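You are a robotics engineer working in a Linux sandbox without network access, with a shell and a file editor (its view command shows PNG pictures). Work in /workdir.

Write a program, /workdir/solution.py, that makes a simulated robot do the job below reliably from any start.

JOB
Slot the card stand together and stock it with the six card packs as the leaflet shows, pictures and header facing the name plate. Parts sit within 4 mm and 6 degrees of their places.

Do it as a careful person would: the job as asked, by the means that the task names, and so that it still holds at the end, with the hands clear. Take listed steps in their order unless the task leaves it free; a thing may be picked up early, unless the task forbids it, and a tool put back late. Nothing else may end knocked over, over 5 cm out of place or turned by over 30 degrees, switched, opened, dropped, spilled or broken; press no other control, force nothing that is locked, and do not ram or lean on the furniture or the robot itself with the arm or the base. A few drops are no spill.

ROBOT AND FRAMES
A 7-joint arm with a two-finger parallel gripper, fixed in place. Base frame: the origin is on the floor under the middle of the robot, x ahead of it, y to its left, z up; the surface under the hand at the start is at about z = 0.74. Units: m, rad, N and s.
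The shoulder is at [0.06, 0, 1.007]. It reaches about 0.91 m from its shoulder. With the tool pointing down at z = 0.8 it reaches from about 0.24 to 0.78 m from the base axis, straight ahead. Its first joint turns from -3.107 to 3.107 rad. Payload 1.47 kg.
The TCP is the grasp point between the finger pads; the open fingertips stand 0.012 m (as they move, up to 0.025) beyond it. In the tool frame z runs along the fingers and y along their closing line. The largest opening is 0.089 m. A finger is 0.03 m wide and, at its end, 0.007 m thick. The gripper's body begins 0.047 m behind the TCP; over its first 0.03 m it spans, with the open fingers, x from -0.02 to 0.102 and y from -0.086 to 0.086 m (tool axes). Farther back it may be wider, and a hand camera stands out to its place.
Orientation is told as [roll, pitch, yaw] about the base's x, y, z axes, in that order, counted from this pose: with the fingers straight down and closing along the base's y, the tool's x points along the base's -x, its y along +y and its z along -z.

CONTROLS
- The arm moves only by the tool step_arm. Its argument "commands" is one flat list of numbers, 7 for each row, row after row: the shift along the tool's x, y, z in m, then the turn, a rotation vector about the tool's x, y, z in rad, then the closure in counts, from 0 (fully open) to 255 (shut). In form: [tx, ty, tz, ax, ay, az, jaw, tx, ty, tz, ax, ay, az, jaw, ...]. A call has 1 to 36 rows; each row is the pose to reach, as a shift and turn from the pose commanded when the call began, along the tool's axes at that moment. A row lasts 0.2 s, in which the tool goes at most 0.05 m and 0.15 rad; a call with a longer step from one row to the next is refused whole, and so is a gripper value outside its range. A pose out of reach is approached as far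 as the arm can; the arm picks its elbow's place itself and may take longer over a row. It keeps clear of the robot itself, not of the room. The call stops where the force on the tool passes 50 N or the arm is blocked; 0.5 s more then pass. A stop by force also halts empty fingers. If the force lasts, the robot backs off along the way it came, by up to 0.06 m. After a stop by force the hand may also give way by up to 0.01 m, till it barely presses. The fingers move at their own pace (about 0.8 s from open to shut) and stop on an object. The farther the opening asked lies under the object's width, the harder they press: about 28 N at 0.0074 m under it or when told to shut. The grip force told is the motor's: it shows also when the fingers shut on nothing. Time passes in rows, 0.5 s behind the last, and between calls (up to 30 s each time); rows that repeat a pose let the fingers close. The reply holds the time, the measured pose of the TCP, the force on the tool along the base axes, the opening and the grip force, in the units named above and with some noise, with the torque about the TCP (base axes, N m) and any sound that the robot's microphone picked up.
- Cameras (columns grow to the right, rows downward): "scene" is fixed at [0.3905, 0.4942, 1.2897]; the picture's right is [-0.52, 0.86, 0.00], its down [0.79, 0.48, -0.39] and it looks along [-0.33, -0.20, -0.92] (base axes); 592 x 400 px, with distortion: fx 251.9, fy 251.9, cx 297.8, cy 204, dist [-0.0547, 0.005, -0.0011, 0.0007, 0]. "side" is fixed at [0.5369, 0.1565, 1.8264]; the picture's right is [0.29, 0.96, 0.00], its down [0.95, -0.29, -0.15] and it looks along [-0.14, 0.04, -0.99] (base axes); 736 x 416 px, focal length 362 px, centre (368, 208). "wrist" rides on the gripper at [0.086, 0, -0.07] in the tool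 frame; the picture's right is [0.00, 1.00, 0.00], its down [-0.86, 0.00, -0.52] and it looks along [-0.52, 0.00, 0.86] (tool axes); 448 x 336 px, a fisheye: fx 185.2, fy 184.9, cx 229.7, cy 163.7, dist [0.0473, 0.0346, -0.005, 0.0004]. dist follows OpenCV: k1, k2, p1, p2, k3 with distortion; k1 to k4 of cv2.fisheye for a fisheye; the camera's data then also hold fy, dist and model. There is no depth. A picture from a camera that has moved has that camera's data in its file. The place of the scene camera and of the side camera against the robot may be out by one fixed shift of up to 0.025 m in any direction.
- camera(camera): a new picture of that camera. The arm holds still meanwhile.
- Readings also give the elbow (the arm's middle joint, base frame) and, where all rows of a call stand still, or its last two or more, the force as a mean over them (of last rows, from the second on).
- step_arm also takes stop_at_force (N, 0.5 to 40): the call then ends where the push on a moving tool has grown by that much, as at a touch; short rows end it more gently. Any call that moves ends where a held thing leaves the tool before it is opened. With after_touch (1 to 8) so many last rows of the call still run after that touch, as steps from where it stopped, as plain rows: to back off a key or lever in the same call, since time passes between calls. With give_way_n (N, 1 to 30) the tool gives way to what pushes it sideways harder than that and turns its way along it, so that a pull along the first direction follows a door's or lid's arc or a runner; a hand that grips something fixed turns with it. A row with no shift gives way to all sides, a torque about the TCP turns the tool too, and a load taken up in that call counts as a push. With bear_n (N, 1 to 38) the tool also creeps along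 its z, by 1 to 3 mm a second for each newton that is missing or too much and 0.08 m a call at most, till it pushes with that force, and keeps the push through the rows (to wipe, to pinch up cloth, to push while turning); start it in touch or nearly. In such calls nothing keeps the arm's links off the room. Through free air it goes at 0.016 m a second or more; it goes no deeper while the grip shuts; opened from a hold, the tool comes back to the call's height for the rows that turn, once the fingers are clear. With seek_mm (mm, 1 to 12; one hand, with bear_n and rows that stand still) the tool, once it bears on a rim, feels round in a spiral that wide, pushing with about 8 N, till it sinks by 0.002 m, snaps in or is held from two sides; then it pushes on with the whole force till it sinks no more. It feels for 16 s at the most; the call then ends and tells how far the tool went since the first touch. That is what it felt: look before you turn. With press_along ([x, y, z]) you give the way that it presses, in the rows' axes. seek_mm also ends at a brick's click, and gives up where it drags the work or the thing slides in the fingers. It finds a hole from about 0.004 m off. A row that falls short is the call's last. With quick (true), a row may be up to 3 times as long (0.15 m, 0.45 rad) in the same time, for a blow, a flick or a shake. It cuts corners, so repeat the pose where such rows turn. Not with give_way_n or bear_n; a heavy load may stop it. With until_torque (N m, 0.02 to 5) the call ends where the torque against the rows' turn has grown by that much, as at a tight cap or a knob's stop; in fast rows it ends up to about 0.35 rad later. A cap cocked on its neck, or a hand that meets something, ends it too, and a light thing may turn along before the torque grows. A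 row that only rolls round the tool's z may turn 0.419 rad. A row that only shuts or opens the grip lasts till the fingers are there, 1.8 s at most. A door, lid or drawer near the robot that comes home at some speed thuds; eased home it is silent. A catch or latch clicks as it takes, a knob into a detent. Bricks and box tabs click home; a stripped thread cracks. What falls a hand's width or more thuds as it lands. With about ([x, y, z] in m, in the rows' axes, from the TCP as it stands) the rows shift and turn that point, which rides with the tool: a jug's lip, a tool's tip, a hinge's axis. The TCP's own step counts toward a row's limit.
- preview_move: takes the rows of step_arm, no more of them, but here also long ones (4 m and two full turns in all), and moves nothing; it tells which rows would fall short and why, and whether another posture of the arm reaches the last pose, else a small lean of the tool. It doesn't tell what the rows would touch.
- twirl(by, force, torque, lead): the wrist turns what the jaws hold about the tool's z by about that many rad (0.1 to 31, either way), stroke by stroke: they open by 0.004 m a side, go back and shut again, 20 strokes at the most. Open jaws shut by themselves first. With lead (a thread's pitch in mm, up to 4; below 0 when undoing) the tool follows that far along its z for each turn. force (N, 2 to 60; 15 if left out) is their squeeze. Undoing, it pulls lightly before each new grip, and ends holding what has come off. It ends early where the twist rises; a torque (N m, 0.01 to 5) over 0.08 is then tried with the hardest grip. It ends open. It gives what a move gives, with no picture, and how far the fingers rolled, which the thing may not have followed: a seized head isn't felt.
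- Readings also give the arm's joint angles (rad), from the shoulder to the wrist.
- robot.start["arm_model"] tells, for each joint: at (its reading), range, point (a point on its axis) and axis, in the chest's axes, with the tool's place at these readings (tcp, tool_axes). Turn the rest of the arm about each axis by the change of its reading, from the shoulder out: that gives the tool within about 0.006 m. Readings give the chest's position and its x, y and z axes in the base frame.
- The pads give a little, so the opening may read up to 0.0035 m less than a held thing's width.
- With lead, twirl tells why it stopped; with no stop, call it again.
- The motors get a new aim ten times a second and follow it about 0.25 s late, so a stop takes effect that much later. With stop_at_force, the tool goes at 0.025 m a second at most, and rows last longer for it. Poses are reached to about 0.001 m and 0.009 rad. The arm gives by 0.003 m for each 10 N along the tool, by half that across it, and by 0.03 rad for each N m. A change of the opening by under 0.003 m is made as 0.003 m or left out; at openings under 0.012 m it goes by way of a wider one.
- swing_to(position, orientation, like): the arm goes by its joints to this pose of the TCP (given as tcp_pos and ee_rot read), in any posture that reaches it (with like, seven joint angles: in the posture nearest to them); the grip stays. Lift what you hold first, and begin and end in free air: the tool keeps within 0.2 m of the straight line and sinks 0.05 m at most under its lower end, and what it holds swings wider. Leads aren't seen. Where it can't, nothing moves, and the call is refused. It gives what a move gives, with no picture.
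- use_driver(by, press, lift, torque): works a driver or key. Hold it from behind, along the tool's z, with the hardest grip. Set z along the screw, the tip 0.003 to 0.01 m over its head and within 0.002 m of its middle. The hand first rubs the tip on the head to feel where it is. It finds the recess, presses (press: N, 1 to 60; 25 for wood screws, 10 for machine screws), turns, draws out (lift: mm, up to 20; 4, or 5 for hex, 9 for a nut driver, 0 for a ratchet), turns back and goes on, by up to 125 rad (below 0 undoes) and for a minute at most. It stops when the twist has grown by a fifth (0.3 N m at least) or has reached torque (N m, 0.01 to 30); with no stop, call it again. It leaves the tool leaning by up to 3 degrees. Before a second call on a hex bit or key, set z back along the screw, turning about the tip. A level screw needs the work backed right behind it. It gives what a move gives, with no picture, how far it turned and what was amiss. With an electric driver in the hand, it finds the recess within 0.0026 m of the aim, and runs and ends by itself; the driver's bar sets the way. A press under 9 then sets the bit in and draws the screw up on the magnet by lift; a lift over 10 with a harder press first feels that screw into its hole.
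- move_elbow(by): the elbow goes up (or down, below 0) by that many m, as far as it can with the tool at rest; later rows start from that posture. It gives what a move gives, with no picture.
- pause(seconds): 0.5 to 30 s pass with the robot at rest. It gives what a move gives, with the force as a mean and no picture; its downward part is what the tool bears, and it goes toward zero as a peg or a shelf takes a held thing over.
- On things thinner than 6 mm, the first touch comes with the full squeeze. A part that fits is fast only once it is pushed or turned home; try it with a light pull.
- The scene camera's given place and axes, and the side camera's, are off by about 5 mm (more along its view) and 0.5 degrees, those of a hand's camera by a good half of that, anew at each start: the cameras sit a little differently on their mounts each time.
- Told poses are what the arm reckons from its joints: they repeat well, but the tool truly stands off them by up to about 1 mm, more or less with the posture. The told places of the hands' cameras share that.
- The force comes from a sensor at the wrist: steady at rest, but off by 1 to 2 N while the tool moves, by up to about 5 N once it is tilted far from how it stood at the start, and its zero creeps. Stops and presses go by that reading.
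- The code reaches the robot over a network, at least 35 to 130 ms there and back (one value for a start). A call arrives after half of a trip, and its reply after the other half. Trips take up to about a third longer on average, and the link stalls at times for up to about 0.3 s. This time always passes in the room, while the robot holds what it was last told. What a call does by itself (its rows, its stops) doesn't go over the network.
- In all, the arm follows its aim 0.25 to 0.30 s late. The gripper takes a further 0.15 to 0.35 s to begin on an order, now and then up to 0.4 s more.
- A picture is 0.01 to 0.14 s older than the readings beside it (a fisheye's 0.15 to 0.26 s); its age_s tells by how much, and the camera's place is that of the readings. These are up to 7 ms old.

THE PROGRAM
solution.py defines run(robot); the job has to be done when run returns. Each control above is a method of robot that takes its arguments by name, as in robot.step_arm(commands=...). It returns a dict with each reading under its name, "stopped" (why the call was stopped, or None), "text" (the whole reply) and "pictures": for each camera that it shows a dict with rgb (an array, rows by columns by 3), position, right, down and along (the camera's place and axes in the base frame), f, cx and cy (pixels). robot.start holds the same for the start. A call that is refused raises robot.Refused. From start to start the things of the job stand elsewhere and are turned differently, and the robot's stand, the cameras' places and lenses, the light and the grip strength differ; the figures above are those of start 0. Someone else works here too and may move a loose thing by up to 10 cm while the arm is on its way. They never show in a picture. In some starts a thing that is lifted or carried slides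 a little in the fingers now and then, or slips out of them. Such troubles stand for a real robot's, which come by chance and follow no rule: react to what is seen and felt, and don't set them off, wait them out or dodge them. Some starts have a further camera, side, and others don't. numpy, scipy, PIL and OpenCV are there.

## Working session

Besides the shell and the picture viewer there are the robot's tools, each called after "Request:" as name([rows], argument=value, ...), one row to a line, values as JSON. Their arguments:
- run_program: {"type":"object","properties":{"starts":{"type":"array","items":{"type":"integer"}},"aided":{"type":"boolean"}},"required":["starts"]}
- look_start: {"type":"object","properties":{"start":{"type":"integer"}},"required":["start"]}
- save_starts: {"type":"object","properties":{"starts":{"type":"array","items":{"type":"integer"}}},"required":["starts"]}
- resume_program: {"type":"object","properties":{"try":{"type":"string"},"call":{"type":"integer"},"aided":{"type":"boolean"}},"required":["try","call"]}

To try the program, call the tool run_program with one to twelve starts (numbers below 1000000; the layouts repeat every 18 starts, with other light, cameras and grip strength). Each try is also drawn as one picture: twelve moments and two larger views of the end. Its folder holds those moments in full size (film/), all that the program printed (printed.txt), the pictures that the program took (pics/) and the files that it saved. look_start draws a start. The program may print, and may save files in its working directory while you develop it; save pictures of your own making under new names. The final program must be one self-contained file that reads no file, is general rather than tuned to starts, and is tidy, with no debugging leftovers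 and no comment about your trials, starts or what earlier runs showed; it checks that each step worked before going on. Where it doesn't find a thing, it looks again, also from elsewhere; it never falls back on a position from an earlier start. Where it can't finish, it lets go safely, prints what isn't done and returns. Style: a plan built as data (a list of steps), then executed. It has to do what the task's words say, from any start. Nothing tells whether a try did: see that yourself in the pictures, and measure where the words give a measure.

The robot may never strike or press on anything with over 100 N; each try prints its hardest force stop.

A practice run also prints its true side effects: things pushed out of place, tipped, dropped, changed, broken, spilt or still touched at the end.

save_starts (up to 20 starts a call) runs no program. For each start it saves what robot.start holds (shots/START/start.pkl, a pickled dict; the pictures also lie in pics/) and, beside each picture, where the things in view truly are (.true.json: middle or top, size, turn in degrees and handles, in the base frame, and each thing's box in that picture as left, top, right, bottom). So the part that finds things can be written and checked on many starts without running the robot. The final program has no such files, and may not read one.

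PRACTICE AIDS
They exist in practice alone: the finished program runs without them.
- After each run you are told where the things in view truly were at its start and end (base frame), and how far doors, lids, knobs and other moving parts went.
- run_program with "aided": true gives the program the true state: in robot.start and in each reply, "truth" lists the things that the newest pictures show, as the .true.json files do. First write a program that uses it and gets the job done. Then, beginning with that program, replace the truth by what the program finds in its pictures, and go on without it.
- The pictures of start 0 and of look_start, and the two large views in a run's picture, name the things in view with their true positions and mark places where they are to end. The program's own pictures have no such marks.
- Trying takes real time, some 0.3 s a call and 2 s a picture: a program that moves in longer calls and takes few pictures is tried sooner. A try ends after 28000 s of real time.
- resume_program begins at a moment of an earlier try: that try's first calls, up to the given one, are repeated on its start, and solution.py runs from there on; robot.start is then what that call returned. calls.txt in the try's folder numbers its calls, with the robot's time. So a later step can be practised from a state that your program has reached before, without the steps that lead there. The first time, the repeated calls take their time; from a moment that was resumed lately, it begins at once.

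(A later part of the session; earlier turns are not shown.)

View /workdir/runs/029_start74/film.png

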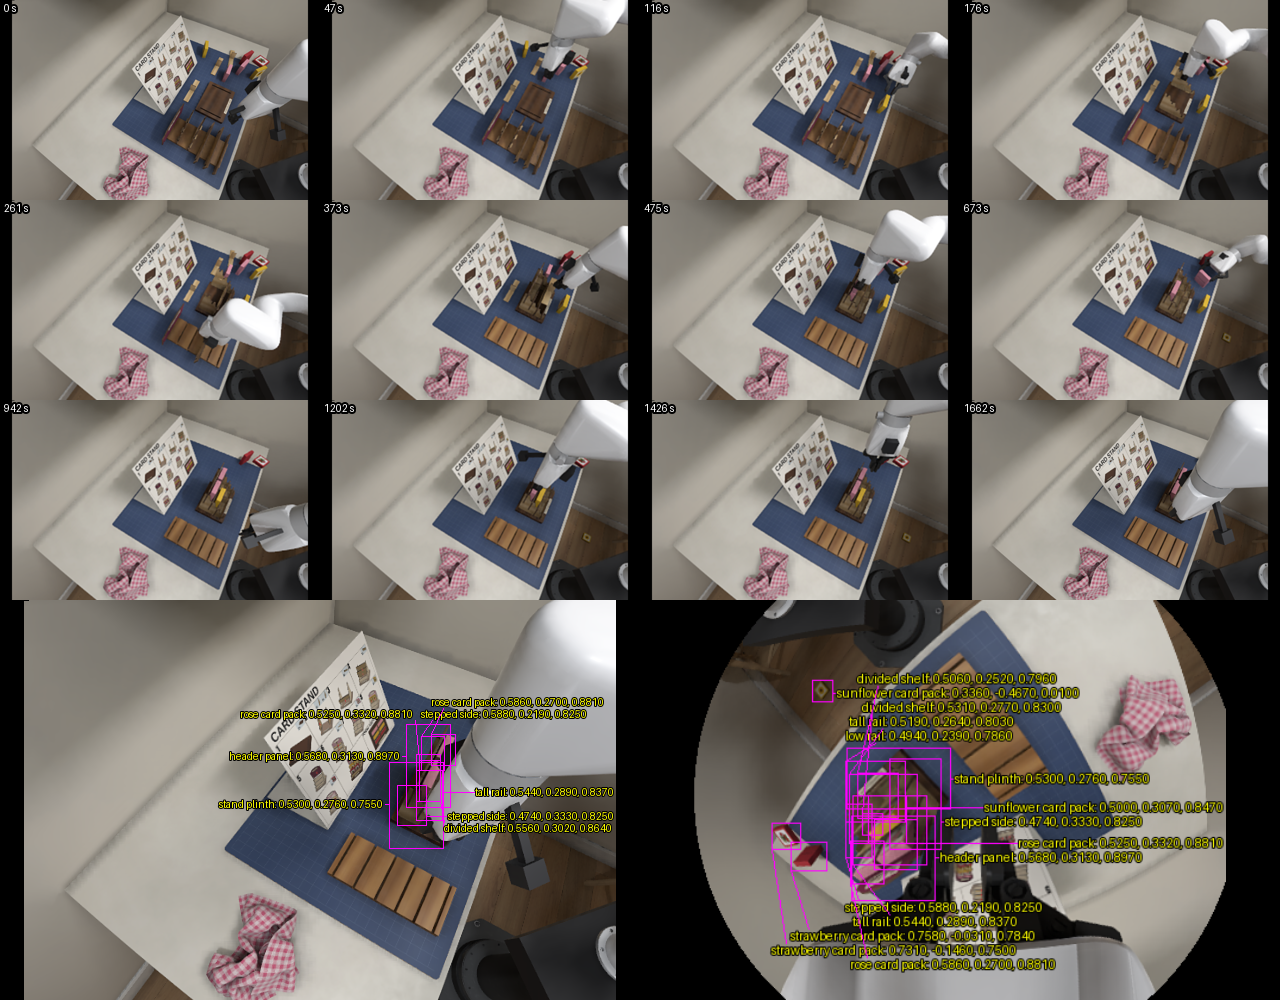

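```bash
cd /workdir && cat runs/029_start74/detail.txt | head -150; echo; cat runs/029_start79/detail.txt | tail -50
```

```text
  >> 2.0 [] None
  find rack True 7 0.92/1382 2s [269.6 368.  746.   -0.   -0.  -45. ]
  find plinth True 7 1.00/565 1s [530.2 276.  764.   -0.    0.  -45.2]
adjust 10 #11 0.4 0.7 -3.7 -0.1 -0.2 0.1 rack:0.98 low :0.91 tall:0.94 tall:0.92 left:0.88 righ:0.90 head:0.93 plin:1.00
  find strawberry pack True 10 0.89/290 2s [759.4 -31.2 784.1  -0.1  -0.7 110. ]
  find strawberry pack True 10 0.92/301 2s [ 732.3 -146.9  750.9  -56.6  -85.    85.9]
  find sunflower pack True 10 0.93/368 1s [633.1 -38.6 784.9  -0.3  -0.  101.7]
  find sunflower pack True 10 0.93/278 1s [888.9 195.  784.8   0.1  -0.4 -26.2]
  find rose pack True 10 0.99/437 2s [672.8 148.5 784.6  -0.3  -0.2 -42. ]
  find rose pack True 10 0.96/371 1s [693.3  34.4 784.6  -0.3  -0.1 119.8]
  find shelf True 10 0.97/485 3s [630.2 375.8 747.8   0.5  -0.1 -44.9]
  find shelf True 10 0.95/401 3s [765.1 155.9 747.5  -0.3   0.1 -45. ]
  find shelf True 10 0.97/276 3s [803.3  35.5 747.4  -0.4   0.2 -34.4]
read turned strawberry pack
read turned sunflower pack
adjust 10 #11 0.5 0.9 -3.5 -0.1 -0.2 0.1 rack:0.98 low :0.90 tall:0.94 tall:0.92 left:0.88 righ:0.90 head:0.93 plin:1.00 stra:0.98 stra:0.96 sunf:0.98 sunf:0.94 rose:0.99 rose:0.98 shel:0.97 shel:0.95 shel:0.96
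** move sunflower pack aside w20 lean 45>45
11 t88 take sunflower pack 0.98/93 d[0.2 0.2 0.0 0.0 -0.1 0.4] hand[1.0 -1.1 2.3] 
  feel False 0.2 -0.0 -0.4 0.2 -0.1 -0.1 | -0.7 -1.4 0.7
12 t94 take sunflower pack 0.98/126 d[0.1 -0.5 -0.0 0.2 -0.3 0.2] hand[1.0 -1.6 2.0] 
  feel False 0.1 -0.4 -0.4 0.1 -0.1 0.0 | -0.6 -1.5 0.4
13 t109 measure_load sunflower pack 0.98/126 d[0.2 0.2 -0.1 -0.1 -0.2 0.2] hand[1.3 -0.1 1.0] 
  >> 112.9 ["stopped in row 10: the force on the tool changed by as much as was asked; the commanded pose now lies on the row's line, as far along as the tool got"] stopped in row 10: the force on the tool changed by as much as was asked; the commanded pose now lies on the row's line, as far along as the tool got
  feel True 3.5 -0.1 -4.7 0.1 0.4 -0.2 | -0.6 1.3 0.0
14 t116 put sunflower pack 0.98/89 d[-1.3 0.9 0.1 -0.0 -0.0 0.0] hand[1.1 -0.3 1.1] 
move left side final w5 lean 0>0
15 t125 take left side 0.91/100 d[0.1 -0.1 0.0 -0.2 -0.0 0.0] hand[-1.6 -0.2 0.6] 
  feel False 0.0 -0.2 -0.3 -0.1 -0.1 -0.0 | -0.4 -0.3 -0.1
16 t130 take left side 0.85/110 d[0.0 -0.0 0.4 0.2 0.1 -0.1] hand[-1.2 -0.2 0.8] 
  feel False 0.1 -0.1 -0.4 -0.1 -0.0 -0.0 | -0.5 -0.4 -0.4
17 t138 measure_load left side 0.89/110 d[0.0 0.0 0.2 0.0 0.0 0.0] hand[-0.3 -0.4 0.8] 
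  feel True 0.4 0.3 -6.1 -0.2 0.2 0.0 | -0.3 -0.5 0.3
18 t144 put left side 0.93/98 d[0.5 -0.0 0.2 -0.0 0.2 -0.1] hand[-0.4 -0.5 0.5] 
move right side final w5 lean 0>0
19 t150 take right side 0.92/156 d[0.3 0.2 0.1 -0.3 0.0 0.1] hand[0.5 -0.3 0.6] 
  feel False 0.1 0.3 0.5 -0.1 -0.1 0.1 | -0.4 -0.6 -0.4
20 t156 take right side 0.84/101 d[0.1 0.1 -0.1 -0.0 -0.2 0.3] hand[0.6 -0.4 1.1] 
  feel False -0.1 -0.0 -0.3 0.0 0.3 0.1 | -0.3 -0.4 -0.4
21 t173 measure_load right side 0.85/100 d[-0.3 -0.0 -0.4 0.0 0.1 -0.4] hand[-0.7 -0.4 0.7] 
  feel True -0.8 0.1 -6.0 0.2 -0.1 0.1 | -0.6 -0.6 0.4
22 t180 put right side 0.83/155 d[-0.1 -0.1 1.0 0.2 0.2 0.3] hand[-0.8 0.0 0.1] 
move low rail final w5 lean 0>0
23 t191 take low rail 0.91/132 d[0.2 -0.3 -0.0 0.2 0.1 -0.1] hand[-0.4 -1.0 1.4] 
  feel False 0.1 -0.4 -0.3 0.2 0.1 -0.2 | -0.8 -0.6 -0.1
24 t196 take low rail 0.94/109 d[0.2 0.0 -0.5 -0.0 -0.1 0.0] hand[0.2 -1.2 1.4] rack:0.54
  feel False -0.5 -0.3 -0.3 -0.0 -0.3 -0.2 | -0.9 -0.4 -0.2
25 t203 measure_load low rail 0.89/109 d[-0.2 0.1 -1.7 -0.0 -0.1 0.1] hand[-0.1 -0.2 0.9] 
  feel True -0.5 0.3 -4.1 -0.0 -0.1 0.3 | -0.7 -0.7 0.6
26 t211 put low rail 0.82/132 d[-0.0 -0.0 -0.5 0.0 0.2 0.0] hand[-0.4 -0.7 1.1] left side:0.79
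move tall rail final w5 lean 0>0
27 t219 take tall rail 0.93/134 d[0.1 0.0 0.0 -0.0 0.0 -0.2] hand[-1.4 0.2 0.5] 
  feel False -0.2 -0.2 0.1 0.0 0.2 -0.2 | -0.6 -0.5 -0.2
28 t224 take tall rail 0.90/115 d[0.4 -0.1 -0.2 0.1 0.2 -0.2] hand[-1.2 0.1 0.7] 
  feel False 0.0 0.3 0.3 -0.2 -0.2 0.3 | -0.5 -0.5 -0.8
29 t236 measure_load tall rail 0.85/115 d[0.3 0.0 -2.6 -0.0 0.1 0.3] hand[-0.1 -0.4 1.0] left side:0.77
  feel True -0.3 0.5 -2.9 0.2 -0.1 -0.1 | -0.6 -0.4 -0.1
30 t246 put tall rail 0.82/134 d[-0.2 -0.1 -0.8 0.1 -0.3 -0.1] hand[-0.2 -0.4 0.9] left side:0.77
move tall rail final w5 lean 0>0
31 t254 take tall rail 0.94/132 d[0.2 -0.1 -0.0 0.1 0.1 -0.1] hand[-1.4 0.2 0.7] 
  feel False 0.4 0.2 0.2 0.1 -0.1 0.2 | -0.7 -0.6 -0.5
32 t259 take tall rail 0.84/115 d[0.1 -0.1 -0.4 0.1 0.1 -0.2] hand[-1.2 0.1 0.7] 
  feel False -0.1 -0.4 -0.0 0.3 -0.1 0.2 | -0.7 -0.5 -1.0
33 t272 measure_load tall rail 0.83/113 d[0.2 -0.1 -2.1 0.1 0.1 0.4] hand[0.0 0.1 0.5] 
  feel True -0.2 0.4 -4.3 0.1 -0.1 -0.1 | -0.6 -0.2 0.2
34 t281 put tall rail 0.84/132 d[-0.4 -0.1 -0.3 0.1 -0.1 -0.2] hand[-0.2 0.1 0.4] left side:0.79
move header final w5 lean 0>0
35 t287 take header 0.97/115 d[0.2 -0.2 0.0 0.2 0.3 -0.1] hand[-0.4 -0.3 -0.0] 
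  feel False -0.5 0.4 -0.1 -0.1 0.0 0.1 | -0.5 -0.5 -0.5
36 t292 take header 0.94/104 d[0.2 0.0 0.3 0.0 0.1 -0.1] hand[-0.2 -0.5 0.2] 
  feel False -0.2 0.3 -0.3 -0.2 0.0 0.1 | -0.7 -0.8 -1.3
37 t300 measure_load header 0.87/104 d[-0.1 0.1 -1.5 -0.1 0.0 0.1] hand[0.6 0.5 0.1] 
  feel True -0.3 1.1 -4.5 0.2 0.2 -0.1 | -0.5 -0.5 -0.1
38 t309 put header 0.88/108 d[0.3 0.4 -0.0 -0.1 0.3 -0.3] hand[0.3 0.6 0.0] 
move shelf final w4 lean 15>15
39 t324 take shelf 0.98/94 d[0.2 0.0 0.1 -0.0 -0.2 -0.2] hand[-1.0 -0.7 0.4] 
  feel False -0.1 -0.3 0.1 -0.1 -0.1 -0.2 | -0.2 -0.6 -0.5
40 t328 take shelf 0.98/171 d[-0.0 -0.1 0.3 -0.0 -0.1 -0.1] hand[-1.4 -1.4 1.1] 
  feel False -0.8 -0.1 0.3 0.0 -0.1 -0.2 | 0.0 -0.7 -1.1
41 t337 measure_load shelf 0.97/224 d[-0.1 -0.7 0.8 0.1 0.2 0.1] hand[-0.6 0.6 0.4] 
  feel False 0.2 0.1 -0.0 -0.1 -0.3 0.0 | -0.2 -0.6 -1.0
42 t341 measure_load shelf 0.98/224 d[-0.1 -0.1 0.2 -0.0 0.1 0.1] hand[-0.8 0.5 0.6] 
  feel False -0.3 0.3 -0.4 -0.2 0.1 -0.1 | -0.2 -0.7 -0.9
  feel True -2.0 -0.4 -7.8 -0.2 -0.1 0.0 | -0.4 -0.9 0.3
43 t350 put shelf 0.89/70 d[0.1 0.3 0.9 -0.2 0.1 -0.1] hand[-0.6 0.5 0.4] 
move shelf final w4 lean 15>15
44 t358 take shelf 0.96/93 d[0.0 0.0 0.1 0.0 0.0 -0.1] hand[-1.0 -1.5 0.7] 
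  feel False -0.2 -0.1 0.3 0.1 -0.1 -0.1 | -0.1 -0.7 -1.2
45 t363 take shelf 0.96/43 d[0.2 -0.2 0.6 -0.1 -0.0 -0.1] hand[-0.9 -1.8 1.2] 
  feel False 0.2 -0.0 -0.0 0.1 -0.1 -0.1 | 0.1 -0.4 -1.2
46 t374 measure_load shelf 0.91/222 d[-0.2 -0.7 0.7 0.1 -0.0 0.2] hand[-0.5 0.2 0.4] 
  feel False -0.0 -0.3 -0.1 0.2 0.0 -0.0 | 0.1 -0.7 -1.3
47 t377 measure_load shelf 0.97/222 d[-0.0 -0.1 0.1 0.0 0.0 0.0] hand[-1.1 0.1 0.5] 
  feel False 0.2 -0.3 0.5 0.1 -0.1 -0.1 | -0.4 -1.4 -0.5
  feel True -2.0 -0.5 -7.3 0.1 -0.1 -0.1 | -0.1 -0.5 -0.5
48 t386 put shelf 0.79/70 d[0.2 0.3 0.7 -0.1 0.1 0.0] hand[-0.9 -0.1 0.7] 
move shelf final w4 lean 0>0
49 t396 take shelf 0.97/99 d[-0.3 -1.0 0.1 -0.0 -0.0 0.1] hand[-0.4 -1.1 0.7] 
  feel False 0.1 0.0 -0.1 -0.2 -0.2 -0.1 | -0.3 -0.3 -1.0
50 t400 take shelf 0.96/87 d[0.1 0.8 0.7 0.0 0.0 -0.1] hand[-0.5 -1.1 0.7] 
  feel False -0.1 -0.1 0.4 -0.1 -0.2 -0.1 | -0.3 -0.4 -1.6
51 t415 measure_load shelf 0.96/87 d[-0.0 0.4 0.3 0.0 -0.0 -0.0] hand[0.0 0.4 0.7] 
  feel False -0.1 0.0 -0.3 0.3 -0.2 0.0 | -0.2 -0.7 -1.4
52 t419 measure_load shelf 0.97/87 d[0.0 0.2 0.2 -0.0 -0.0 -0.0] hand[-0.9 -0.4 0.3] 
  feel False 0.4 -0.2 0.3 0.1 0.1 0.3 | -0.8 -1.9 -0.8
  feel True 0.4 0.1 -8.3 0.1 -0.2 0.1 | -0.6 -0.9 -0.6
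53 t428 put shelf 0.89/78 d[0.0 0.4 0.9 -0.0 0.1 0.2] hand[-0.5 0.2 0.6] 
move rose pack final w76 lean 0>0
54 t434 take rose pack 0.97/203 d[-0.2 -0.1 0.0 0.2 -0.1 0.0] hand[-0.8 -0.6 0.9] 
  feel False -0.1 0.4 0.1 0.0 -0.1 0.0 | 0.0 -0.6 -1.0
55 t440 take rose pack 0.97/196 d[-0.2 0.4 -0.6 -0.2 0.0 -0.0] hand[-0.6 -1.0 0.4] tall rail:0.68
  feel False 0.4 0.4 -0.0 0.1 -0.1 0.0 | 0.0 -0.8 -1.5
56 t447 measure_load rose pack 0.95/197 d[-0.0 0.2 -0.3 -0.1 -0.1 -0.0] hand[-0.2 0.5 0.3] 
  feel False -0.3 -0.3 0.1 -0.0 -0.3 0.4 | -0.2 -0.5 -1.6
57 t451 measure_load rose pack 0.98/197 d[0.0 0.0 -0.2 -0.1 0.0 -0.1] hand[-0.1 0.5 0.3] 
  feel False -0.6 0.2 -2.2 0.1 -0.1 -0.2 | -0.8 -0.9 1.9
58 t460 put rose pack 0.88/137 d[-0.1 -0.4 -1.2 0.5 -0.3 -0.0] hand[-0.3 0.5 0.5] 
** move rose pack aside w20 lean 0>0
59 t485 take rose pack 0.98/94 d[0.1 -0.2 -0.0 0.1 0.2 0.2] hand[-1.4 -0.1 0.8] 
  feel False 0.3 0.6 0.3 0.2 0.1 0.1 | 0.0 -0.1 -0.9
60 t490 take rose pack 0.96/83 d[-0.3 -0.1 0.5 0.2 0.1 -0.1] hand[-0.8 0.5 0.3] 
  feel False 0.8 -0.1 0.2 0.1 0.1 0.0 | -0.3 0.0 -1.6
  >> 493.9 ['stopped in row 8: the held thing left the tool; the commanded pose is now the measured one'] stopped in row 8: the held thing left the tool; the commanded pose is now the measured one
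** t494 #61 TROUBLE the part slipped out of the fingers rose pack z0.918
   at ['attempt', 'install', 'shift_part', 'shift_part', 'put', 'go', 'follow', 'send']
** lose rose pack
  >> 495.3 ['heard: thud, thud'] None
  feel False -0.3 -0.1 -0.4 -0.0 0.1 -0.0 | -0.1 -0.4 -1.3
adjust 3 #64 0.5 0.9 -3.5 -0.1 -0.2 0.1 rack:0.98 low :0.80 tall:0.90 tall:0.89 left:0.88 righ:0.94 head:0.80 plin:0.88 stra:0.97 stra:0.98 sunf:0.19 sunf:0.97 rose:0.93 shel:0.62 shel:0.73 shel:0.77
** lose sunflower pack
  find rose pack True 3 0.99/365 1s [650.2  14.2 756.  -81.9  45.5 -45.5]
  find sunflower pack False 3 0.70/8 2s [894.1 372.1 774.  -45.4  39.4 -35. ]
  find sunflower pack False 3 0.70/8 3s [894.1 372.1 774.  -45.4  39.4 -35. ]
** read turned rose pack
  find sunflower pack False 7 0.17/45 5s [848.1 350.9 774.3 -34.9  87.5 -29.4]
  find sunflower pack False 13 0.47/88 11s [876.1 367.9 774.5 -44.8 -22.6  39.3]
  find sunflower pack False 19 0.54/112 16s [ 873.9  359.4  762.3  -30.5 -116.5   67.9]
adjust 19 #80 0.5 0.9 -3.5 -0.1 -0.2 0.1 rack:0.99 low :0.85 tall:0.88 tall:0.87 left:0.90 righ:0.88 head:0.89 plin:0.93 stra:0.98 stra:0.98 sunf:0.98 rose:0.97 shel:0.83 shel:0.80 shel:0.87 rose:0.98
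** move rose pack aside w76 lean 28>62
80 t648 take rose pack 0.99/138 d[-0.0 0.2 -0.1 -0.2 0.2 -0.0] hand[-1.5 -0.4 1.4] plinth:0.33
  feel False 0.0 -0.4 0.1 0.1 0.1 0.2 | 0.2 -0.8 -1.4
81 t654 take rose pack 0.86/109 d[0.3 0.8 -0.6 0.2 -0.1 0.1] hand[-1.7 -0.6 1.0] 
  feel False 0.2 -0.1 0.4 0.1 0.1 0.2 | 0.4 -0.9 -1.9
82 t669 measure_load rose pack 0.98/107 d[0.2 0.2 -0.5 0.1 -0.1 0.1] hand[0.1 0.1 1.9] 
  feel True 4.5 0.1 -2.4 -0.0 0.0 -0.0 | 0.1 1.6 -1.1
83 t676 put rose pack 0.99/139 d[0.6 -0.9 0.0 0.0 -0.0 -0.1] hand[1.0 0.3 0.7] 
move rose pack final w76 lean 0>0
84 t684 take rose pack 0.98/183 d[-0.1 -0.1 0.0 -0.0 -0.1 0.2] hand[-0.3 -0.4 0.7] 
  feel False -0.1 0.3 0.7 0.1 -0.1 -0.3 | -0.1 -0.1 -1.2
85 t690 take rose pack 0.99/197 d[-0.2 0.3 -0.7 -0.4 -0.1 -0.0] hand[-0.3 -0.2 0.1] 
  feel False 0.0 -0.4 -0.0 0.1 -0.1 -0.3 | -0.1 0.0 -2.0

  feel True 0.3 -0.3 -8.4 0.1 0.1 0.1 | -0.4 0.0 -0.1
45 t337 put shelf 0.94/66 d[0.2 -0.3 1.1 -0.1 -0.1 0.0] hand[0.6 0.6 0.5] 
** move shelf aside w4 lean 45>45
46 t355 take shelf 0.30/90 d[-3.0 -1.0 0.0 -0.0 -0.1 -0.0] hand[2.3 -1.3 1.7] 
** lose shelf
** t355 #47 TROUBLE the shelf is not where it was None z0.833
   at ['attempt', 'install', 'shift_part', 'shift_part', 'take', 'confirm']
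  feel False -0.2 -0.2 0.0 0.1 0.0 0.1 | 1.3 1.6 0.2
adjust 3 #50 2.9 -0.9 -9.4 0.3 -0.1 0.0 rack:0.98 low :0.90 tall:0.88 tall:0.85 left:0.85 righ:0.85 head:0.93 plin:0.89 stra:0.98 stra:0.99 sunf:0.97 sunf:0.98 rose:0.96 rose:0.98 shel:0.58 shel:0.85
  find shelf True 3 0.95/86 3s [934.7 261.2 746.1  -0.6  -0.4  86.8]
adjust 3 #50 2.9 -0.9 -9.4 0.3 -0.1 0.0 rack:0.98 low :0.89 tall:0.90 tall:0.85 left:0.85 righ:0.83 head:0.93 plin:0.92 stra:0.98 stra:0.99 sunf:0.97 sunf:0.98 rose:0.94 rose:0.98 shel:0.50 shel:0.77 shel:0.95
** t373 #50 TROUBLE no shelf can be taken None z0.960
   at ['attempt', 'install', 'way_out']
  feel False 0.4 -0.2 -0.3 -0.1 -0.1 -0.0 | -0.7 0.3 -1.0
adjust 3 #53 2.9 -0.9 -9.4 0.3 -0.1 0.0 rack:0.94 low :0.80 tall:0.81 tall:0.89 left:0.85 righ:0.83 head:0.94 plin:0.96 stra:0.98 stra:0.99 sunf:0.99 sunf:0.98 rose:0.98 rose:0.98 shel:0.89 shel:0.33 shel:0.95
adjust 3 #53 2.9 -0.9 -9.4 0.3 -0.1 0.0 rack:0.90 low :0.81 tall:0.81 tall:0.88 left:0.85 righ:0.83 head:0.95 plin:0.95 stra:0.98 stra:0.99 sunf:0.99 sunf:0.98 rose:0.98 rose:0.98 shel:0.89 shel:0.33 shel:0.95
** t419 #53 TROUBLE no shelf can be taken None z0.960
   at ['attempt', 'install', 'way_out']
  feel False -0.5 0.8 0.7 0.1 0.0 0.0 | -0.4 0.2 -0.5
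adjust 3 #56 2.9 -0.9 -9.4 0.3 -0.1 0.0 rack:0.97 low :0.91 tall:0.89 tall:0.84 left:0.81 righ:0.89 head:0.92 plin:0.98 stra:0.96 stra:0.99 sunf:0.98 sunf:0.98 rose:0.98 rose:0.96 shel:0.50 shel:0.83 shel:0.94
adjust 3 #56 2.9 -0.9 -9.4 0.3 -0.1 0.0 rack:0.97 low :0.90 tall:0.88 tall:0.84 left:0.75 righ:0.88 head:0.92 plin:0.98 stra:0.96 stra:0.99 sunf:0.98 sunf:0.98 rose:0.98 rose:0.96 shel:0.56 shel:0.83 shel:0.95
** t466 #56 TROUBLE no shelf can be taken None z0.960
   at ['attempt', 'install', 'way_out']
  feel False 1.7 -2.4 1.1 -0.1 -0.1 -0.0 | -0.7 0.5 -0.8
adjust 3 #59 2.9 -0.9 -9.4 0.3 -0.1 0.0 rack:0.98 low :0.86 tall:0.85 tall:0.85 left:0.89 righ:0.84 head:0.92 plin:0.97 stra:0.99 stra:0.99 sunf:0.97 sunf:0.97 rose:0.96 rose:0.98 shel:0.56 shel:0.85 shel:0.95
adjust 3 #59 2.9 -0.9 -9.4 0.3 -0.1 0.0 rack:0.98 low :0.86 tall:0.86 tall:0.84 left:0.88 righ:0.84 head:0.92 plin:0.95 stra:0.99 stra:0.99 sunf:0.97 sunf:0.97 rose:0.96 rose:0.98 shel:0.53 shel:0.85 shel:0.95
** t512 #59 TROUBLE no shelf can be taken None z0.960
   at ['attempt', 'install', 'way_out']
  feel False -0.2 0.3 0.3 0.0 -0.1 -0.1 | -0.5 0.3 -0.2
adjust 3 #62 2.9 -0.9 -9.4 0.3 -0.1 0.0 rack:0.94 low :0.86 tall:0.79 tall:0.80 left:0.75 righ:0.81 head:0.94 plin:0.93 stra:0.98 stra:0.98 sunf:0.99 sunf:0.97 rose:0.99 rose:0.97 shel:0.79 shel:0.33 shel:0.93
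adjust 3 #62 2.9 -0.9 -9.4 0.3 -0.1 0.0 rack:0.94 low :0.83 tall:0.79 tall:0.80 left:0.80 righ:0.82 head:0.94 plin:0.94 stra:0.98 stra:0.99 sunf:0.99 sunf:0.97 rose:0.99 rose:0.97 shel:0.79 shel:0.33 shel:0.93
** t558 #62 TROUBLE no shelf can be taken None z0.960
   at ['attempt', 'install', 'way_out']
  feel False 0.9 -1.0 0.7 -0.0 -0.0 0.1 | -0.4 0.5 -0.4
adjust 3 #65 2.9 -0.9 -9.4 0.3 -0.1 0.0 rack:0.97 low :0.94 tall:0.88 tall:0.85 left:0.88 righ:0.89 head:0.94 plin:0.97 stra:0.96 stra:0.99 sunf:0.99 sunf:0.99 rose:0.98 rose:0.94 shel:0.50 shel:0.83 shel:0.93
adjust 3 #65 2.9 -0.9 -9.4 0.3 -0.1 0.0 rack:0.97 low :0.93 tall:0.87 tall:0.86 left:0.88 righ:0.90 head:0.93 plin:0.97 stra:0.96 stra:0.99 sunf:0.99 sunf:0.99 rose:0.98 rose:0.95 shel:0.42 shel:0.83 shel:0.94
** t605 #65 TROUBLE no shelf can be taken None z0.961
   at ['attempt', 'install', 'way_out']
  feel False 0.6 1.2 1.4 -0.0 -0.1 -0.1 | -0.3 0.4 0.1
adjust 3 #68 2.9 -0.9 -9.4 0.3 -0.1 0.0 rack:0.98 low :0.90 tall:0.87 tall:0.84 left:0.85 righ:0.88 head:0.92 plin:0.93 stra:0.99 stra:0.99 sunf:0.97 sunf:0.98 rose:0.97 rose:0.96 shel:0.64 shel:0.85 shel:0.95
adjust 3 #68 2.9 -0.9 -9.4 0.3 -0.1 0.0 rack:0.98 low :0.90 tall:0.88 tall:0.83 left:0.85 righ:0.85 head:0.91 plin:0.93 stra:0.99 stra:0.99 sunf:0.97 sunf:0.98 rose:0.97 rose:0.96 shel:0.61 shel:0.85 shel:0.95
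  feel False -0.3 -0.6 0.4 -0.0 0.1 0.1 | -0.6 0.2 -0.5
final left side [ 0.4 -0.1 -0.4 -0.2 -0.  -0.2]
final right side [-0.1 -0.1  1.1  0.1 -0.1 -0. ]
final low rail [   0.     0.1   -0.1   -0.1   -0.  -180. ]
final tall rail [ -0.5  -0.    0.1  -0.3  -0.  179.9]
final tall rail [   0.1    0.4   -0.2   -0.1   -0.5 -179.8]
final header [ 0.1  0.7  0.9 -0.3  0.  -0.1]
final shelf [ 0.1  1.2  0.7  0.4 -0.  -0.1]
final shelf [ 0.1  1.2  1.1 -0.5 -0.1  0.1]
```

```bash
cd /workdir && cat src/j_worker.py src/h_plan.py src/z_dev.py
```

```text
# ---------------------------------------------------------------- handling the parts

RELEASED = give(1.2, 1.2, 2, 1, 1, 0.8)
NUDGES = ((0, 0), (0, 0), (0.9, 0), (-0.9, 0), (0, 1), (0, -1), (0.9, 1), (-0.9, -1), (0.9, -1), (-0.9, 1))
WIDE_NUDGES = [(0, y) for y in (0, 0, 1, -1, 2, -2, 3, -3)]


class Worker(Watcher):
    """Carries out the steps of the plan."""

    def __init__(self, robot):
        super().__init__(robot)
        self.grip = self.origin = self.focus = None
        self.redone, self.failed = [], []

    # ------------------------------------------------------------ what to do next

    def to_come(self, steps):
        """The parts that these steps will add to the stand."""
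        return [Body(step.part, SHAPES[step.part], self.place(step)) for step in steps if step not in self.placed]

    def goals(self, step, room):
        """The spots in the stand that would do for a step."""
        stand, shape = self.plinth.pose, SHAPES[step.part]
        way = [stand[:3, :3] @ offset * MM for offset in step.way]
        aim = self.place(step) @ shift(*np.multiply(step.aim, MM))
        back = stand[:3, 1] * (1 if shape in STANCES else 4)
        return [Spot(room, shape, aim @ flip, way, back=back) for flip in FLIPS[:1 + step.reversible]]

    def start(self, body, *without):
        """Where a part rests, as a spot to take it from. Grips that have failed on it cost more."""
        spot, widths = Spot(self.room(body, *without), body.shape, body.pose, taking=True), GRIPS[body.shape][1]
        for grip in (grip for other, grip in self.failed if other is body):
            spot.guess += 0.7 * (widths == widths[grip]) + 1.5 * (np.arange(len(widths)) == grip)
        return spot

    def stops(self, room, shape, *keep_off):
        """All stopovers for a part that are clear of these spaces."""
        stops = fixture_stops(room, shape, self.rack) + mat_stops(room, shape, self.bench.pose)
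        stops += fixture_stops(room, shape, self.plinth)
        return [stop for stop in stops if all(stop[0].itself.gap(*space) > 0.01 for space in keep_off)]

    def in_the_way(self, steps):
        """The loose parts that lie where these steps are to put theirs."""
        parts = self.to_come(steps)
        return [body for body in self.loose() if parts and Room(parts).gap(body.pose, body.shape.boxes) < 0.005]

    def aside(self, body, *keep_off):
        """The move by which a part is best set aside for later, clear of these spaces, or None."""
        step = next(step for step in FITTINGS if step.part == body.name and step not in self.placed)
        start = self.start(body)
        later = Room(start.room.bodies + self.to_come(FITTINGS[:FITTINGS.index(step)]))
        goals = self.goals(step, later)
        grip, goal = plan_grip(start, goals, lambda: self.stops(later, body.shape, *keep_off), direct=False)
        if goal is None and not self.placed and body.shape not in STANCES:
            tops = [self.plinth.pose @ turn(Z, yaw * DEG) @ RESTS[body.shape][0] for yaw in range(0, 360, 15)]
            grip, goal = best_grip(start, [Spot(start.room, body.shape, top) for top in tops])[1:]
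        return goal and (body, grip, goal, None)

    def moves(self, step):
        """The moves that would bring a step nearer, best first.

        A move is a part, a grip, where to put the part, and the step if that completes it.
        """
        yield from (self.aside(body) for body in self.in_the_way([step]) if body.name != step.part)
        options = []
        for body in self.things:
            if body.name == step.part and body not in self.placed.values():
                start = self.start(body)
                goals, distance = self.goals(step, start.room), np.linalg.norm(body.pose[:3, 3] - SHOULDER)
                urgent = body in self.in_the_way(FITTINGS) or body.pose[2, 2] < 0.99
                options.append((min(best_grip(start, goals)[0], 20) + distance - 30 * urgent, body, start, goals))
        options.sort(key=lambda option: option[0])
        for _, body, start, goals in options:
            grip, goal = plan_grip(start, goals, lambda: self.stops(start.room, body.shape))
            yield goal and (body, grip, goal, step if goal in goals else None)
        for (_, body, _, _), other in itertools.product(options, self.things):
            near = apart(body.pose, other.pose)[0] < 0.25
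            if near and other.shape in GRIPS and other not in (body, *self.placed.values()):
                freed = self.start(body, other)
                grip, goal = plan_grip(freed, self.goals(step, freed.room), lambda: self.stops(freed.room, body.shape))
                if goal:
                    hand = hand_boxes(opening(GRIPS[body.shape][1][grip]))
                    yield self.aside(other, (freed.tools[grip], hand), (goal.tools[grip], hand))

    def way_out(self, step):
        """For a step with no move: a part, and a push after which it can be taken."""
        for body in (body for body in self.loose() if body.name == step.part):
            room = self.room(body)
            goals, stops = self.goals(step, room), self.stops(room, body.shape)
            for spot, first, last in pushes(room, body):
                if plan_grip(spot, goals, stops.copy)[1]:
                    return body, first, last
        raise Trouble(f"no {step.part} can be taken")

    # ------------------------------------------------------------ one move

    def confirm(self, body):
        """Measures a part that is about to be taken, and checks the others in view. Gives the picture."""
        for _ in range(3):
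            before = body.pose
            picture, found = self.measure({body: looseness(body)})
            for other in [body, *self.loose()]:
                if amiss(found[other], 0.6 if other is body else 0.45):
                    self.focus = other.pose[:3, 3]
                    self.lose(other)
                    raise Trouble(f"the {other.name} is not where it was")
            if apart(before, body.pose)[0] < 0.003:
                break
        return picture

    def take(self, body, grip):
        """Picks a part up. Leaves it, and gives False, if it turns out to stand another way round."""
        arm, (pose, width, _) = self.arm, (column[grip] for column in GRIPS[body.shape])
        self.focus = body.pose[:3, 3]
        self.spread(opening(width))
        self.go(body.pose @ pose @ STAND_OFF)
        picture = self.confirm(body)
        if self.read([picture], body):
            return False
        arm.move(body.pose @ pose @ shift(z=-0.03))
        touched = arm.feel(body.pose @ pose, 6)
        miss = untwist(inverse(body.pose @ pose) @ arm.tool)
        self.held, self.grip, self.origin = body, grip, body.pose
        body.local, body.parent = inverse(pose @ twist(miss * (1, 0, 1, 0, 1, 0))), picture.hand
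        if touched:
            raise Trouble(f"the fingers met something on their way to the {body.name}")
        arm.open_to(max(0.0, width - (0.006 if body.shape is PACK else 0.008)))
        gripped = max(0.0015, width - 0.0052) < arm.width < width + 0.002
        if not gripped or amiss(self.measure({body: self.slack(0, 0.4)})[1][body], 0.5):
            raise Trouble(f"the fingers missed the {body.name}")
        arm.holding = arm.width
        if arm.feel(shift(z=0.018) @ arm.aim, 12):
            raise Trouble(f"the {body.name} is caught")
        return True

    def slack(self, slide, swing):
        """The give of the held part in the fingers, if it may have slid down and swung by so many mm and degrees."""
        axes = self.held.local[:3, :3]
        closing, down = np.abs(axes[1]), np.abs((self.arm.tool[2, :3] * (1, 0, 1)) @ axes)
        return give(*(0.8 - 0.3 * closing + slide * down + (swing - 0.4) * (1 - closing)),
                    *(0.4 + (swing - 0.4) * (0.3 + 0.7 * closing)))

    def measure_load(self):
        """Measures the held part against the stand. It counts as swung only if that fits the picture clearly better."""
        body = self.held
        picture, found = self.measure({self.plinth: STANDING, body: self.slack(2, 0.4)})
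        steady, seat = share(found[body]), body.local
        swung = share(fit([picture], [body], self.things, {body: self.slack(4, 4)})[body])
        if swung < max(steady + 0.15, 0.7):
            body.local = seat
            if amiss(found[body], 0.4):
                raise Trouble(f"the {body.name} has shifted in the fingers")

    def put(self, goal, step=None):
        """Sets the held part down: in the stand if a step is given, else on a stopover."""
        arm, body, anchor = self.arm, self.held, self.plinth if step else self.bench
        seat, width = inverse(anchor.pose) @ goal.pose, GRIPS[body.shape][1][self.grip]

        def tool_at(offset):
            return shift(*offset) @ anchor.pose @ seat @ inverse(body.local)

        def goes_down(nudge):
            for k, offset in enumerate(goal.way):
                if k and arm.feel(tool_at(offset + nudge), 5):
                    return False
                if k < 2:
                    self.measure_load()
                    arm.move(tool_at(offset + nudge), 0.03)
            room, ends = self.room(body), [tool_at(nudge - sink * Z) for sink in np.arange(6, -8, -1) * MM]
            arm.feel(next((end for end in ends if room.gap(end, hand_boxes(width), 0.004) > 0), ends[-1]), 5, 0.02)
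            return arm.tool[2, 3] - tool_at(nudge)[2, 3] < min(0.011, goal.way[0][2] / 3.5)

        self.go(tool_at(goal.way[0]), 0.1)
        self.focus = goal.pose[:3, 3]
        for nudge in NUDGES if step else WIDE_NUDGES:
            if goes_down(anchor.pose[:3, :2] @ nudge * MM):
                break
            arm.move(shift(z=tool_at(goal.way[0])[2, 3] - arm.aim[2, 3]) @ arm.aim, 0.04)
        else:
            raise Trouble(f"the {body.name} does not go in")
        arm.open_to(opening(width, True))
        self.held = None
        body.put(anchor.pose @ seat, self.plinth if step else None)
        if step:
            self.placed[step] = body
        arm.move(arm.aim @ STAND_OFF, 0.05)
        picture, found = self.measure({self.plinth: STANDING, body: RELEASED if step else looseness(body)})
        if amiss(found[body], 0.5 if step else 0.65) or step and not self.in_place(step, body, *TOLERANCE):
            self.review(self.take_stock(self.focus), [step])
        elif self.read([picture], body):
            self.review([], [step])

    def shift_part(self, body, grip, goal, step):
        """Carries out one move, and remembers the grip if it fails."""
        try:
            if self.take(body, grip):
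                self.put(goal, step)
        except Trouble:
            self.failed += [(body, grip)] if self.held else []
            raise

    def push(self, body, first, last):
        """Slides a part along with the shut fingers, and looks where it has got to."""
        arm = self.arm
        self.focus = body.pose[:3, 3]
        self.spread(0.004)
        self.go(shift(z=0.04) @ first)
        self.confirm(body)
        if arm.feel(first, 5):
            raise Trouble(f"the fingers met something on their way to the {body.name}")
        arm.feel(last, 8)
        self.focus = self.focus + (arm.tool - first)[:3, 3]
        arm.move(shift(*0.005 * unit((first - last)[:3, 3]) + 0.003 * Z) @ arm.aim)
        self.lose(body)
        self.take_stock(self.focus)

    def review(self, pictures, steps):
        """Takes those of these steps as not done whose part sits badly and can be taken out again."""
        for step, body in [(step, self.placed[step]) for step in steps if step in self.placed]:
            self.read(pictures, body)
            if not self.in_place(step, body, *TOLERANCE) and body in self.movable() and self.redone.count(step) < 2:
                start = self.start(body)
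                if best_grip(start, [start])[2]:
                    self.redone.append(step)
                    body.put(self.placed.pop(step).pose)

    # ------------------------------------------------------------ the steps

    def gather(self):
        """Fetches the loose parts that will be hard to get at once the stand is up."""
        def effort(body, bodies):
            spot = Spot(Room(bodies), body.shape, body.pose, taking=True)
            return best_grip(spot, [spot])[0] / 2

        for _ in range(8):
            fixed = [body for body in self.things if body not in self.loose()]
            screened = [body for body in self.loose()
                        if effort(body, fixed + self.to_come(FITTINGS)) > max(effort(body, fixed) + 1.5, 5)]
            move = next(filter(None, map(self.aside, self.in_the_way(FITTINGS) + screened)), None)
            if move is None:
                return
            self.shift_part(*move)

    def install(self, step):
        """Brings a part to its place, by way of stopovers if need be, after any earlier one that has come out."""
        for _ in range(12):
            due = next((due for due in FITTINGS[:FITTINGS.index(step) + 1] if due not in self.placed), None)
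            if due is None:
                return
            move = next(filter(None, self.moves(due)), None)
            if move:
                self.shift_part(*move)
            else:
                self.push(*self.way_out(due))
        raise Trouble(f"the {step.part} does not get to its place")

    def inspect(self):
        """Looks the finished stand over, and mends what can be mended."""
        self.review(self.take_stock(apply(self.plinth.pose, 0.07 * Z)), FITTINGS)
        self.install(FITTINGS[-1])

    # ------------------------------------------------------------ when something goes wrong

    def free_hand(self):
        """Puts what is held back or on a stopover, failing that straight down, and lifts the hand clear."""
        arm = self.arm
        with contextlib.suppress(*TROUBLES):
            if arm.holding:
                arm.feel(shift(z=0.03) @ arm.aim, 10)
                room, shape = self.room(self.held), self.held.shape
                spots = [Spot(room, shape, self.origin), *(put for put, _ in self.stops(room, shape))]
                self.put(min(spots, key=lambda spot: spot.cost(self.grip) + (spot is not spots[0])))
        with contextlib.suppress(*TROUBLES):
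            if arm.holding:
                arm.feel(shift(z=TABLE - arm.aim[2, 3]) @ arm.aim, 5)
        if self.held:
            body, self.held = self.held, None
            body.put(arm.tool @ body.local)
            self.focus = np.r_[body.pose[:2, 3], MAT + 0.03]
            body.put(self.origin)
            self.lose(body)
        if self.grip is not None or arm.jaw:
            arm.open_to(arm.width + 0.012)
        arm.feel(shift(z=0.05) @ arm.aim, 10)

    def attempt(self, step):
        """Carries a step out, taking stock and trying again after each trouble. Gives the last trouble, or None."""
        action, last = getattr(self, step.action), None
        for _ in range(8):
            try:
                if last:
                    self.free_hand()
                if last and step.action != "survey":
                    self.take_stock(self.plinth.pose[:3, 3] if self.focus is None else self.focus)
                return action(step) if step.part else action()
            except TROUBLES as trouble:
                last = trouble
        return last

    def withdraw(self):
        """Lets go safely of anything still held and raises the hand well clear."""
        with contextlib.suppress(*TROUBLES):
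            self.free_hand()
        with contextlib.suppress(*TROUBLES):
            self.arm.follow([self.arm.aim, *arch_over(self.arm.aim, self.arm.aim, 1.05, self.arm.spin)[0]], 0.1)


def run(robot):
    worker = Worker(robot)
    for step in PLAN:
        trouble = worker.attempt(step)
        if trouble:
            print(f"Stopped at: {step.action} {step.part}".strip() + f", because {trouble}.")
            break
    worker.withdraw()
    undone = [step.part for step in FITTINGS
              if step not in worker.placed or not worker.in_place(step, worker.placed[step], 4 * MM, 6 * DEG)]
    print("Not in place: " + ", ".join(undone) if undone else "The stand is built and stocked.")


# ---------------------------------------------------------------- the plan

# place: in mm from the middle of the plinth's top, with the name plate towards -y.
# aim: how far from that place to steer. way: where the part pauses on its way down, from the aim.
Step = namedtuple("Step", "action part place aim way reversible", defaults=("", None, (0, 0, 0), (), False))
TIERS = (("rose", 35, 74), ("sunflower", 0, 40), ("strawberry", -35, 6))
FITTINGS = [
    Step("install", "left side", (-85, 0, -11), way=((0, 0, 22),)),
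    Step("install", "right side", (85, 0, -11), way=((0, 0, 22),)),
    Step("install", "low rail", (0, -52.5, 2.7), way=((0, 0, 39),), reversible=True),
    Step("install", "tall rail", (0, -17.5, 2.7), way=((0, 0, 73),), reversible=True),
    Step("install", "tall rail", (0, 17.5, 36.7), way=((0, 0, 73),), reversible=True),
    Step("install", "header", (0, 52.5, 70.7), way=((0, 0, 73),)),
    *(Step("install", "shelf", (0, y, z), (0, 0.8, 0), ((0, -28, 76), (0, -5, 44), (0, 0, 42)), reversible=True)
      for _, y, z in TIERS),
    *(Step("install", f"{kind} pack", (42 * side, y, z + 43), (1.5 * side, 0, 2.5), ((0, -30, 62), (0, 0, 62)))
      for kind, y, z in TIERS for side in (-1, 1)),
]
PLAN = [Step("survey"), Step("gather"), *FITTINGS, Step("inspect")]


import pickle, traceback, builtins, sys, time
DETAIL = []; EVENTS = []
def note(*a): DETAIL.append(' '.join(map(str, a)))
def event(*a): note('**', *a); EVENTS.append(' '.join(map(str, a)))
np.set_printoptions(suppress=True, precision=2, linewidth=200)
def fmt(T): v = untwist(T); return np.r_[v[:3]/MM, v[3:]/DEG].round(1)
f1 = lambda v: ' '.join(f'{x:.1f}' for x in v)
NAMES = {v: k for k, v in list(globals().items()) if isinstance(v, Shape)}
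_find = find
def find(sights, family, things, hints=()):
    t = time.process_time(); r = _find(sights, family, things, hints); b = family[0]; v = sum(fit([s.picture for s in sights], family, things + family, {}).values())
    note('  find', b.name, r, len(sights), f'{share(v):.2f}/{v[1].sum():.0f} {time.process_time() - t:.0f}s', fmt(b.pose)); return r
Base = Worker
class Worker(Base):
    def __init__(self, robot):
        super().__init__(robot); self.log = []; globals()['W'] = self
        cam = robot.camera
        def camera(**k):
            r = cam(**k); self.raw = r; self.calls += 1; return r
        robot.camera = camera; self.calls = 0
        st = robot.step_arm; seen = set()
        def step_arm(**k):
            r = st(**k); self.calls += 1; lines = [x for x in r['text'].split('\n') if not any(x.startswith(y) for y in ('t:', 'tcp_pos', 'ee_rot', 'ft_force', 'mean force', 'wrist_t', 'width', 'grip_f', 'joint', 'elbow', 'chest'))]
            key = ''.join(c for c in ' '.join(lines) if not c.isdigit())
            if key not in seen or 'heard' in key: seen.add(key); note('  >>', r['t'], lines, r['stopped'])
            return r
        robot.step_arm = step_arm
        feel = self.arm.feel
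        def feel2(pose, *a):
            r = feel(pose, *a); note('  feel', r, f1(fmt(inverse(pose) @ self.arm.tool)), '|', f1(self.arm.reading['ft_force'])); return r
        self.arm.feel = feel2
    def state(self):
        return [dict(name=b.name, shape=NAMES[b.shape], pose=b.pose, held=b is self.held, placed=b in self.placed.values(), parent=b.parent and b.parent.name) for b in self.things]
    def look(self):
        p = super().look(); self.pic = p; self.told = p.hand.pose; self.locals = {b: b.local for b in self.things}
        f = sys._getframe(1); names = []
        while f: names.append(f.f_code.co_name); f = f.f_back
        tag = next(n for n in names if n in ('survey', 'take_stock', 'measure_load', 'take', 'put', 'push'))
        self.log.append(dict(tag=tag, pic=self.raw['pictures']['wrist'], width=p.width, q=self.arm.reading['joint angles'], t=self.arm.reading['t'], truth=self.raw.get('truth'), before=self.state(), mount=self.mount.local, white=self.white)); p.entry = self.log[-1]
        return p
    def measure(self, free):
        picture, found = super().measure(free); body = list(free)[-1]; l = self.log[-1]
        l.update(after=self.state(), name=body.name, index=self.things.index(body), hand=picture.hand.pose)
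        out = f"{share(found[body]):.2f}/{found[body][1].sum():.0f} d[{f1(fmt(inverse(self.locals[body]) @ body.local))}] hand[{f1(fmt(inverse(self.told) @ picture.hand.pose)[:3])}]"
        out += ' ' + ','.join(f'{b.name}:{share(v):.2f}' for b, v in found.items() if b is not body and amiss(v, .6))
        note(len(self.log) - 1, f"t{self.arm.reading['t']:.0f}", l['tag'], body.name, out)
        return picture, found
    def measure_load(self):
        super().measure_load(); d = fmt(inverse(self.locals[self.held]) @ self.held.local); e = inverse(self.pic.hand.pose) @ self.pic.entry['after'][self.pic.entry['index']]['pose']
        if apart(e, self.held.local)[0] > 1e-6: event('swung', self.held.name, f1(d))
    def adjust(self, pictures, mount=False):
        found = super().adjust(pictures, mount)
        for p in pictures: p.entry.update(hand=p.hand.pose, mount=self.mount.local, after=self.state())
        note('adjust', len(pictures), f'#{len(self.log)}', f1(fmt(inverse(CAMERA) @ self.mount.local)), ' '.join(f'{b.name[:4]}:{share(v):.2f}' for b, v in found.items())); return found
    def lose(self, body): event('lose', body.name); super().lose(body)
    def read(self, pictures, body):
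        r = super().read(pictures, body)
        if r: (event if self.log[-1]['tag'] != 'survey' else note)('read turned', body.name)
        return r
    def shift_part(self, body, grip, goal, step):
        T = body.pose @ GRIPS[body.shape][0][grip]
        (note if step else event)('move', body.name, 'final' if step else 'aside', f'w{GRIPS[body.shape][1][grip] * 1000:.0f} lean {lean_of(T) / DEG:.0f}>{lean_of(goal.tools[grip]) / DEG:.0f}')
        super().shift_part(body, grip, goal, step)
    def push(self, body, first, last):
        event('push', body.name, f1((last - first)[:2, 3] / MM)); super().push(body, first, last)
    def review(self, pictures, steps):
        n = len(self.redone); super().review(pictures, steps)
        if len(steps) == 1 or len(self.redone) > n: event('review', steps[0] and steps[0].part, 'redo', [s.part for s in self.redone[n:]])
    def free_hand(self):
        e = sys._getframe(1).f_locals.get('last')
        if e: event(f"t{self.arm.reading['t']:.0f} #{len(self.log)} TROUBLE", e, self.held and self.held.name, f'z{self.arm.tool[2, 3]:.3f}'); note('   at', [f.name for f in traceback.extract_tb(e.__traceback__)])
        super().free_hand()
_run = run
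def run(robot):
    try: _run(robot)
    except Exception: print(traceback.format_exc()[-900:])
    finally:
        err = [np.abs(fmt(inverse(W.place(s)) @ b.pose)[:3]).max() for s, b in W.placed.items()]
        for s, b in W.placed.items(): note('final', s.part, fmt(inverse(W.place(s)) @ b.pose))
        print('; '.join(EVENTS)[:1500], '| worst', max(err or [0]))
        pickle.dump(W.log, open('log.pkl', 'wb')); open('detail.txt', 'w').write('\n'.join(DETAIL))
```

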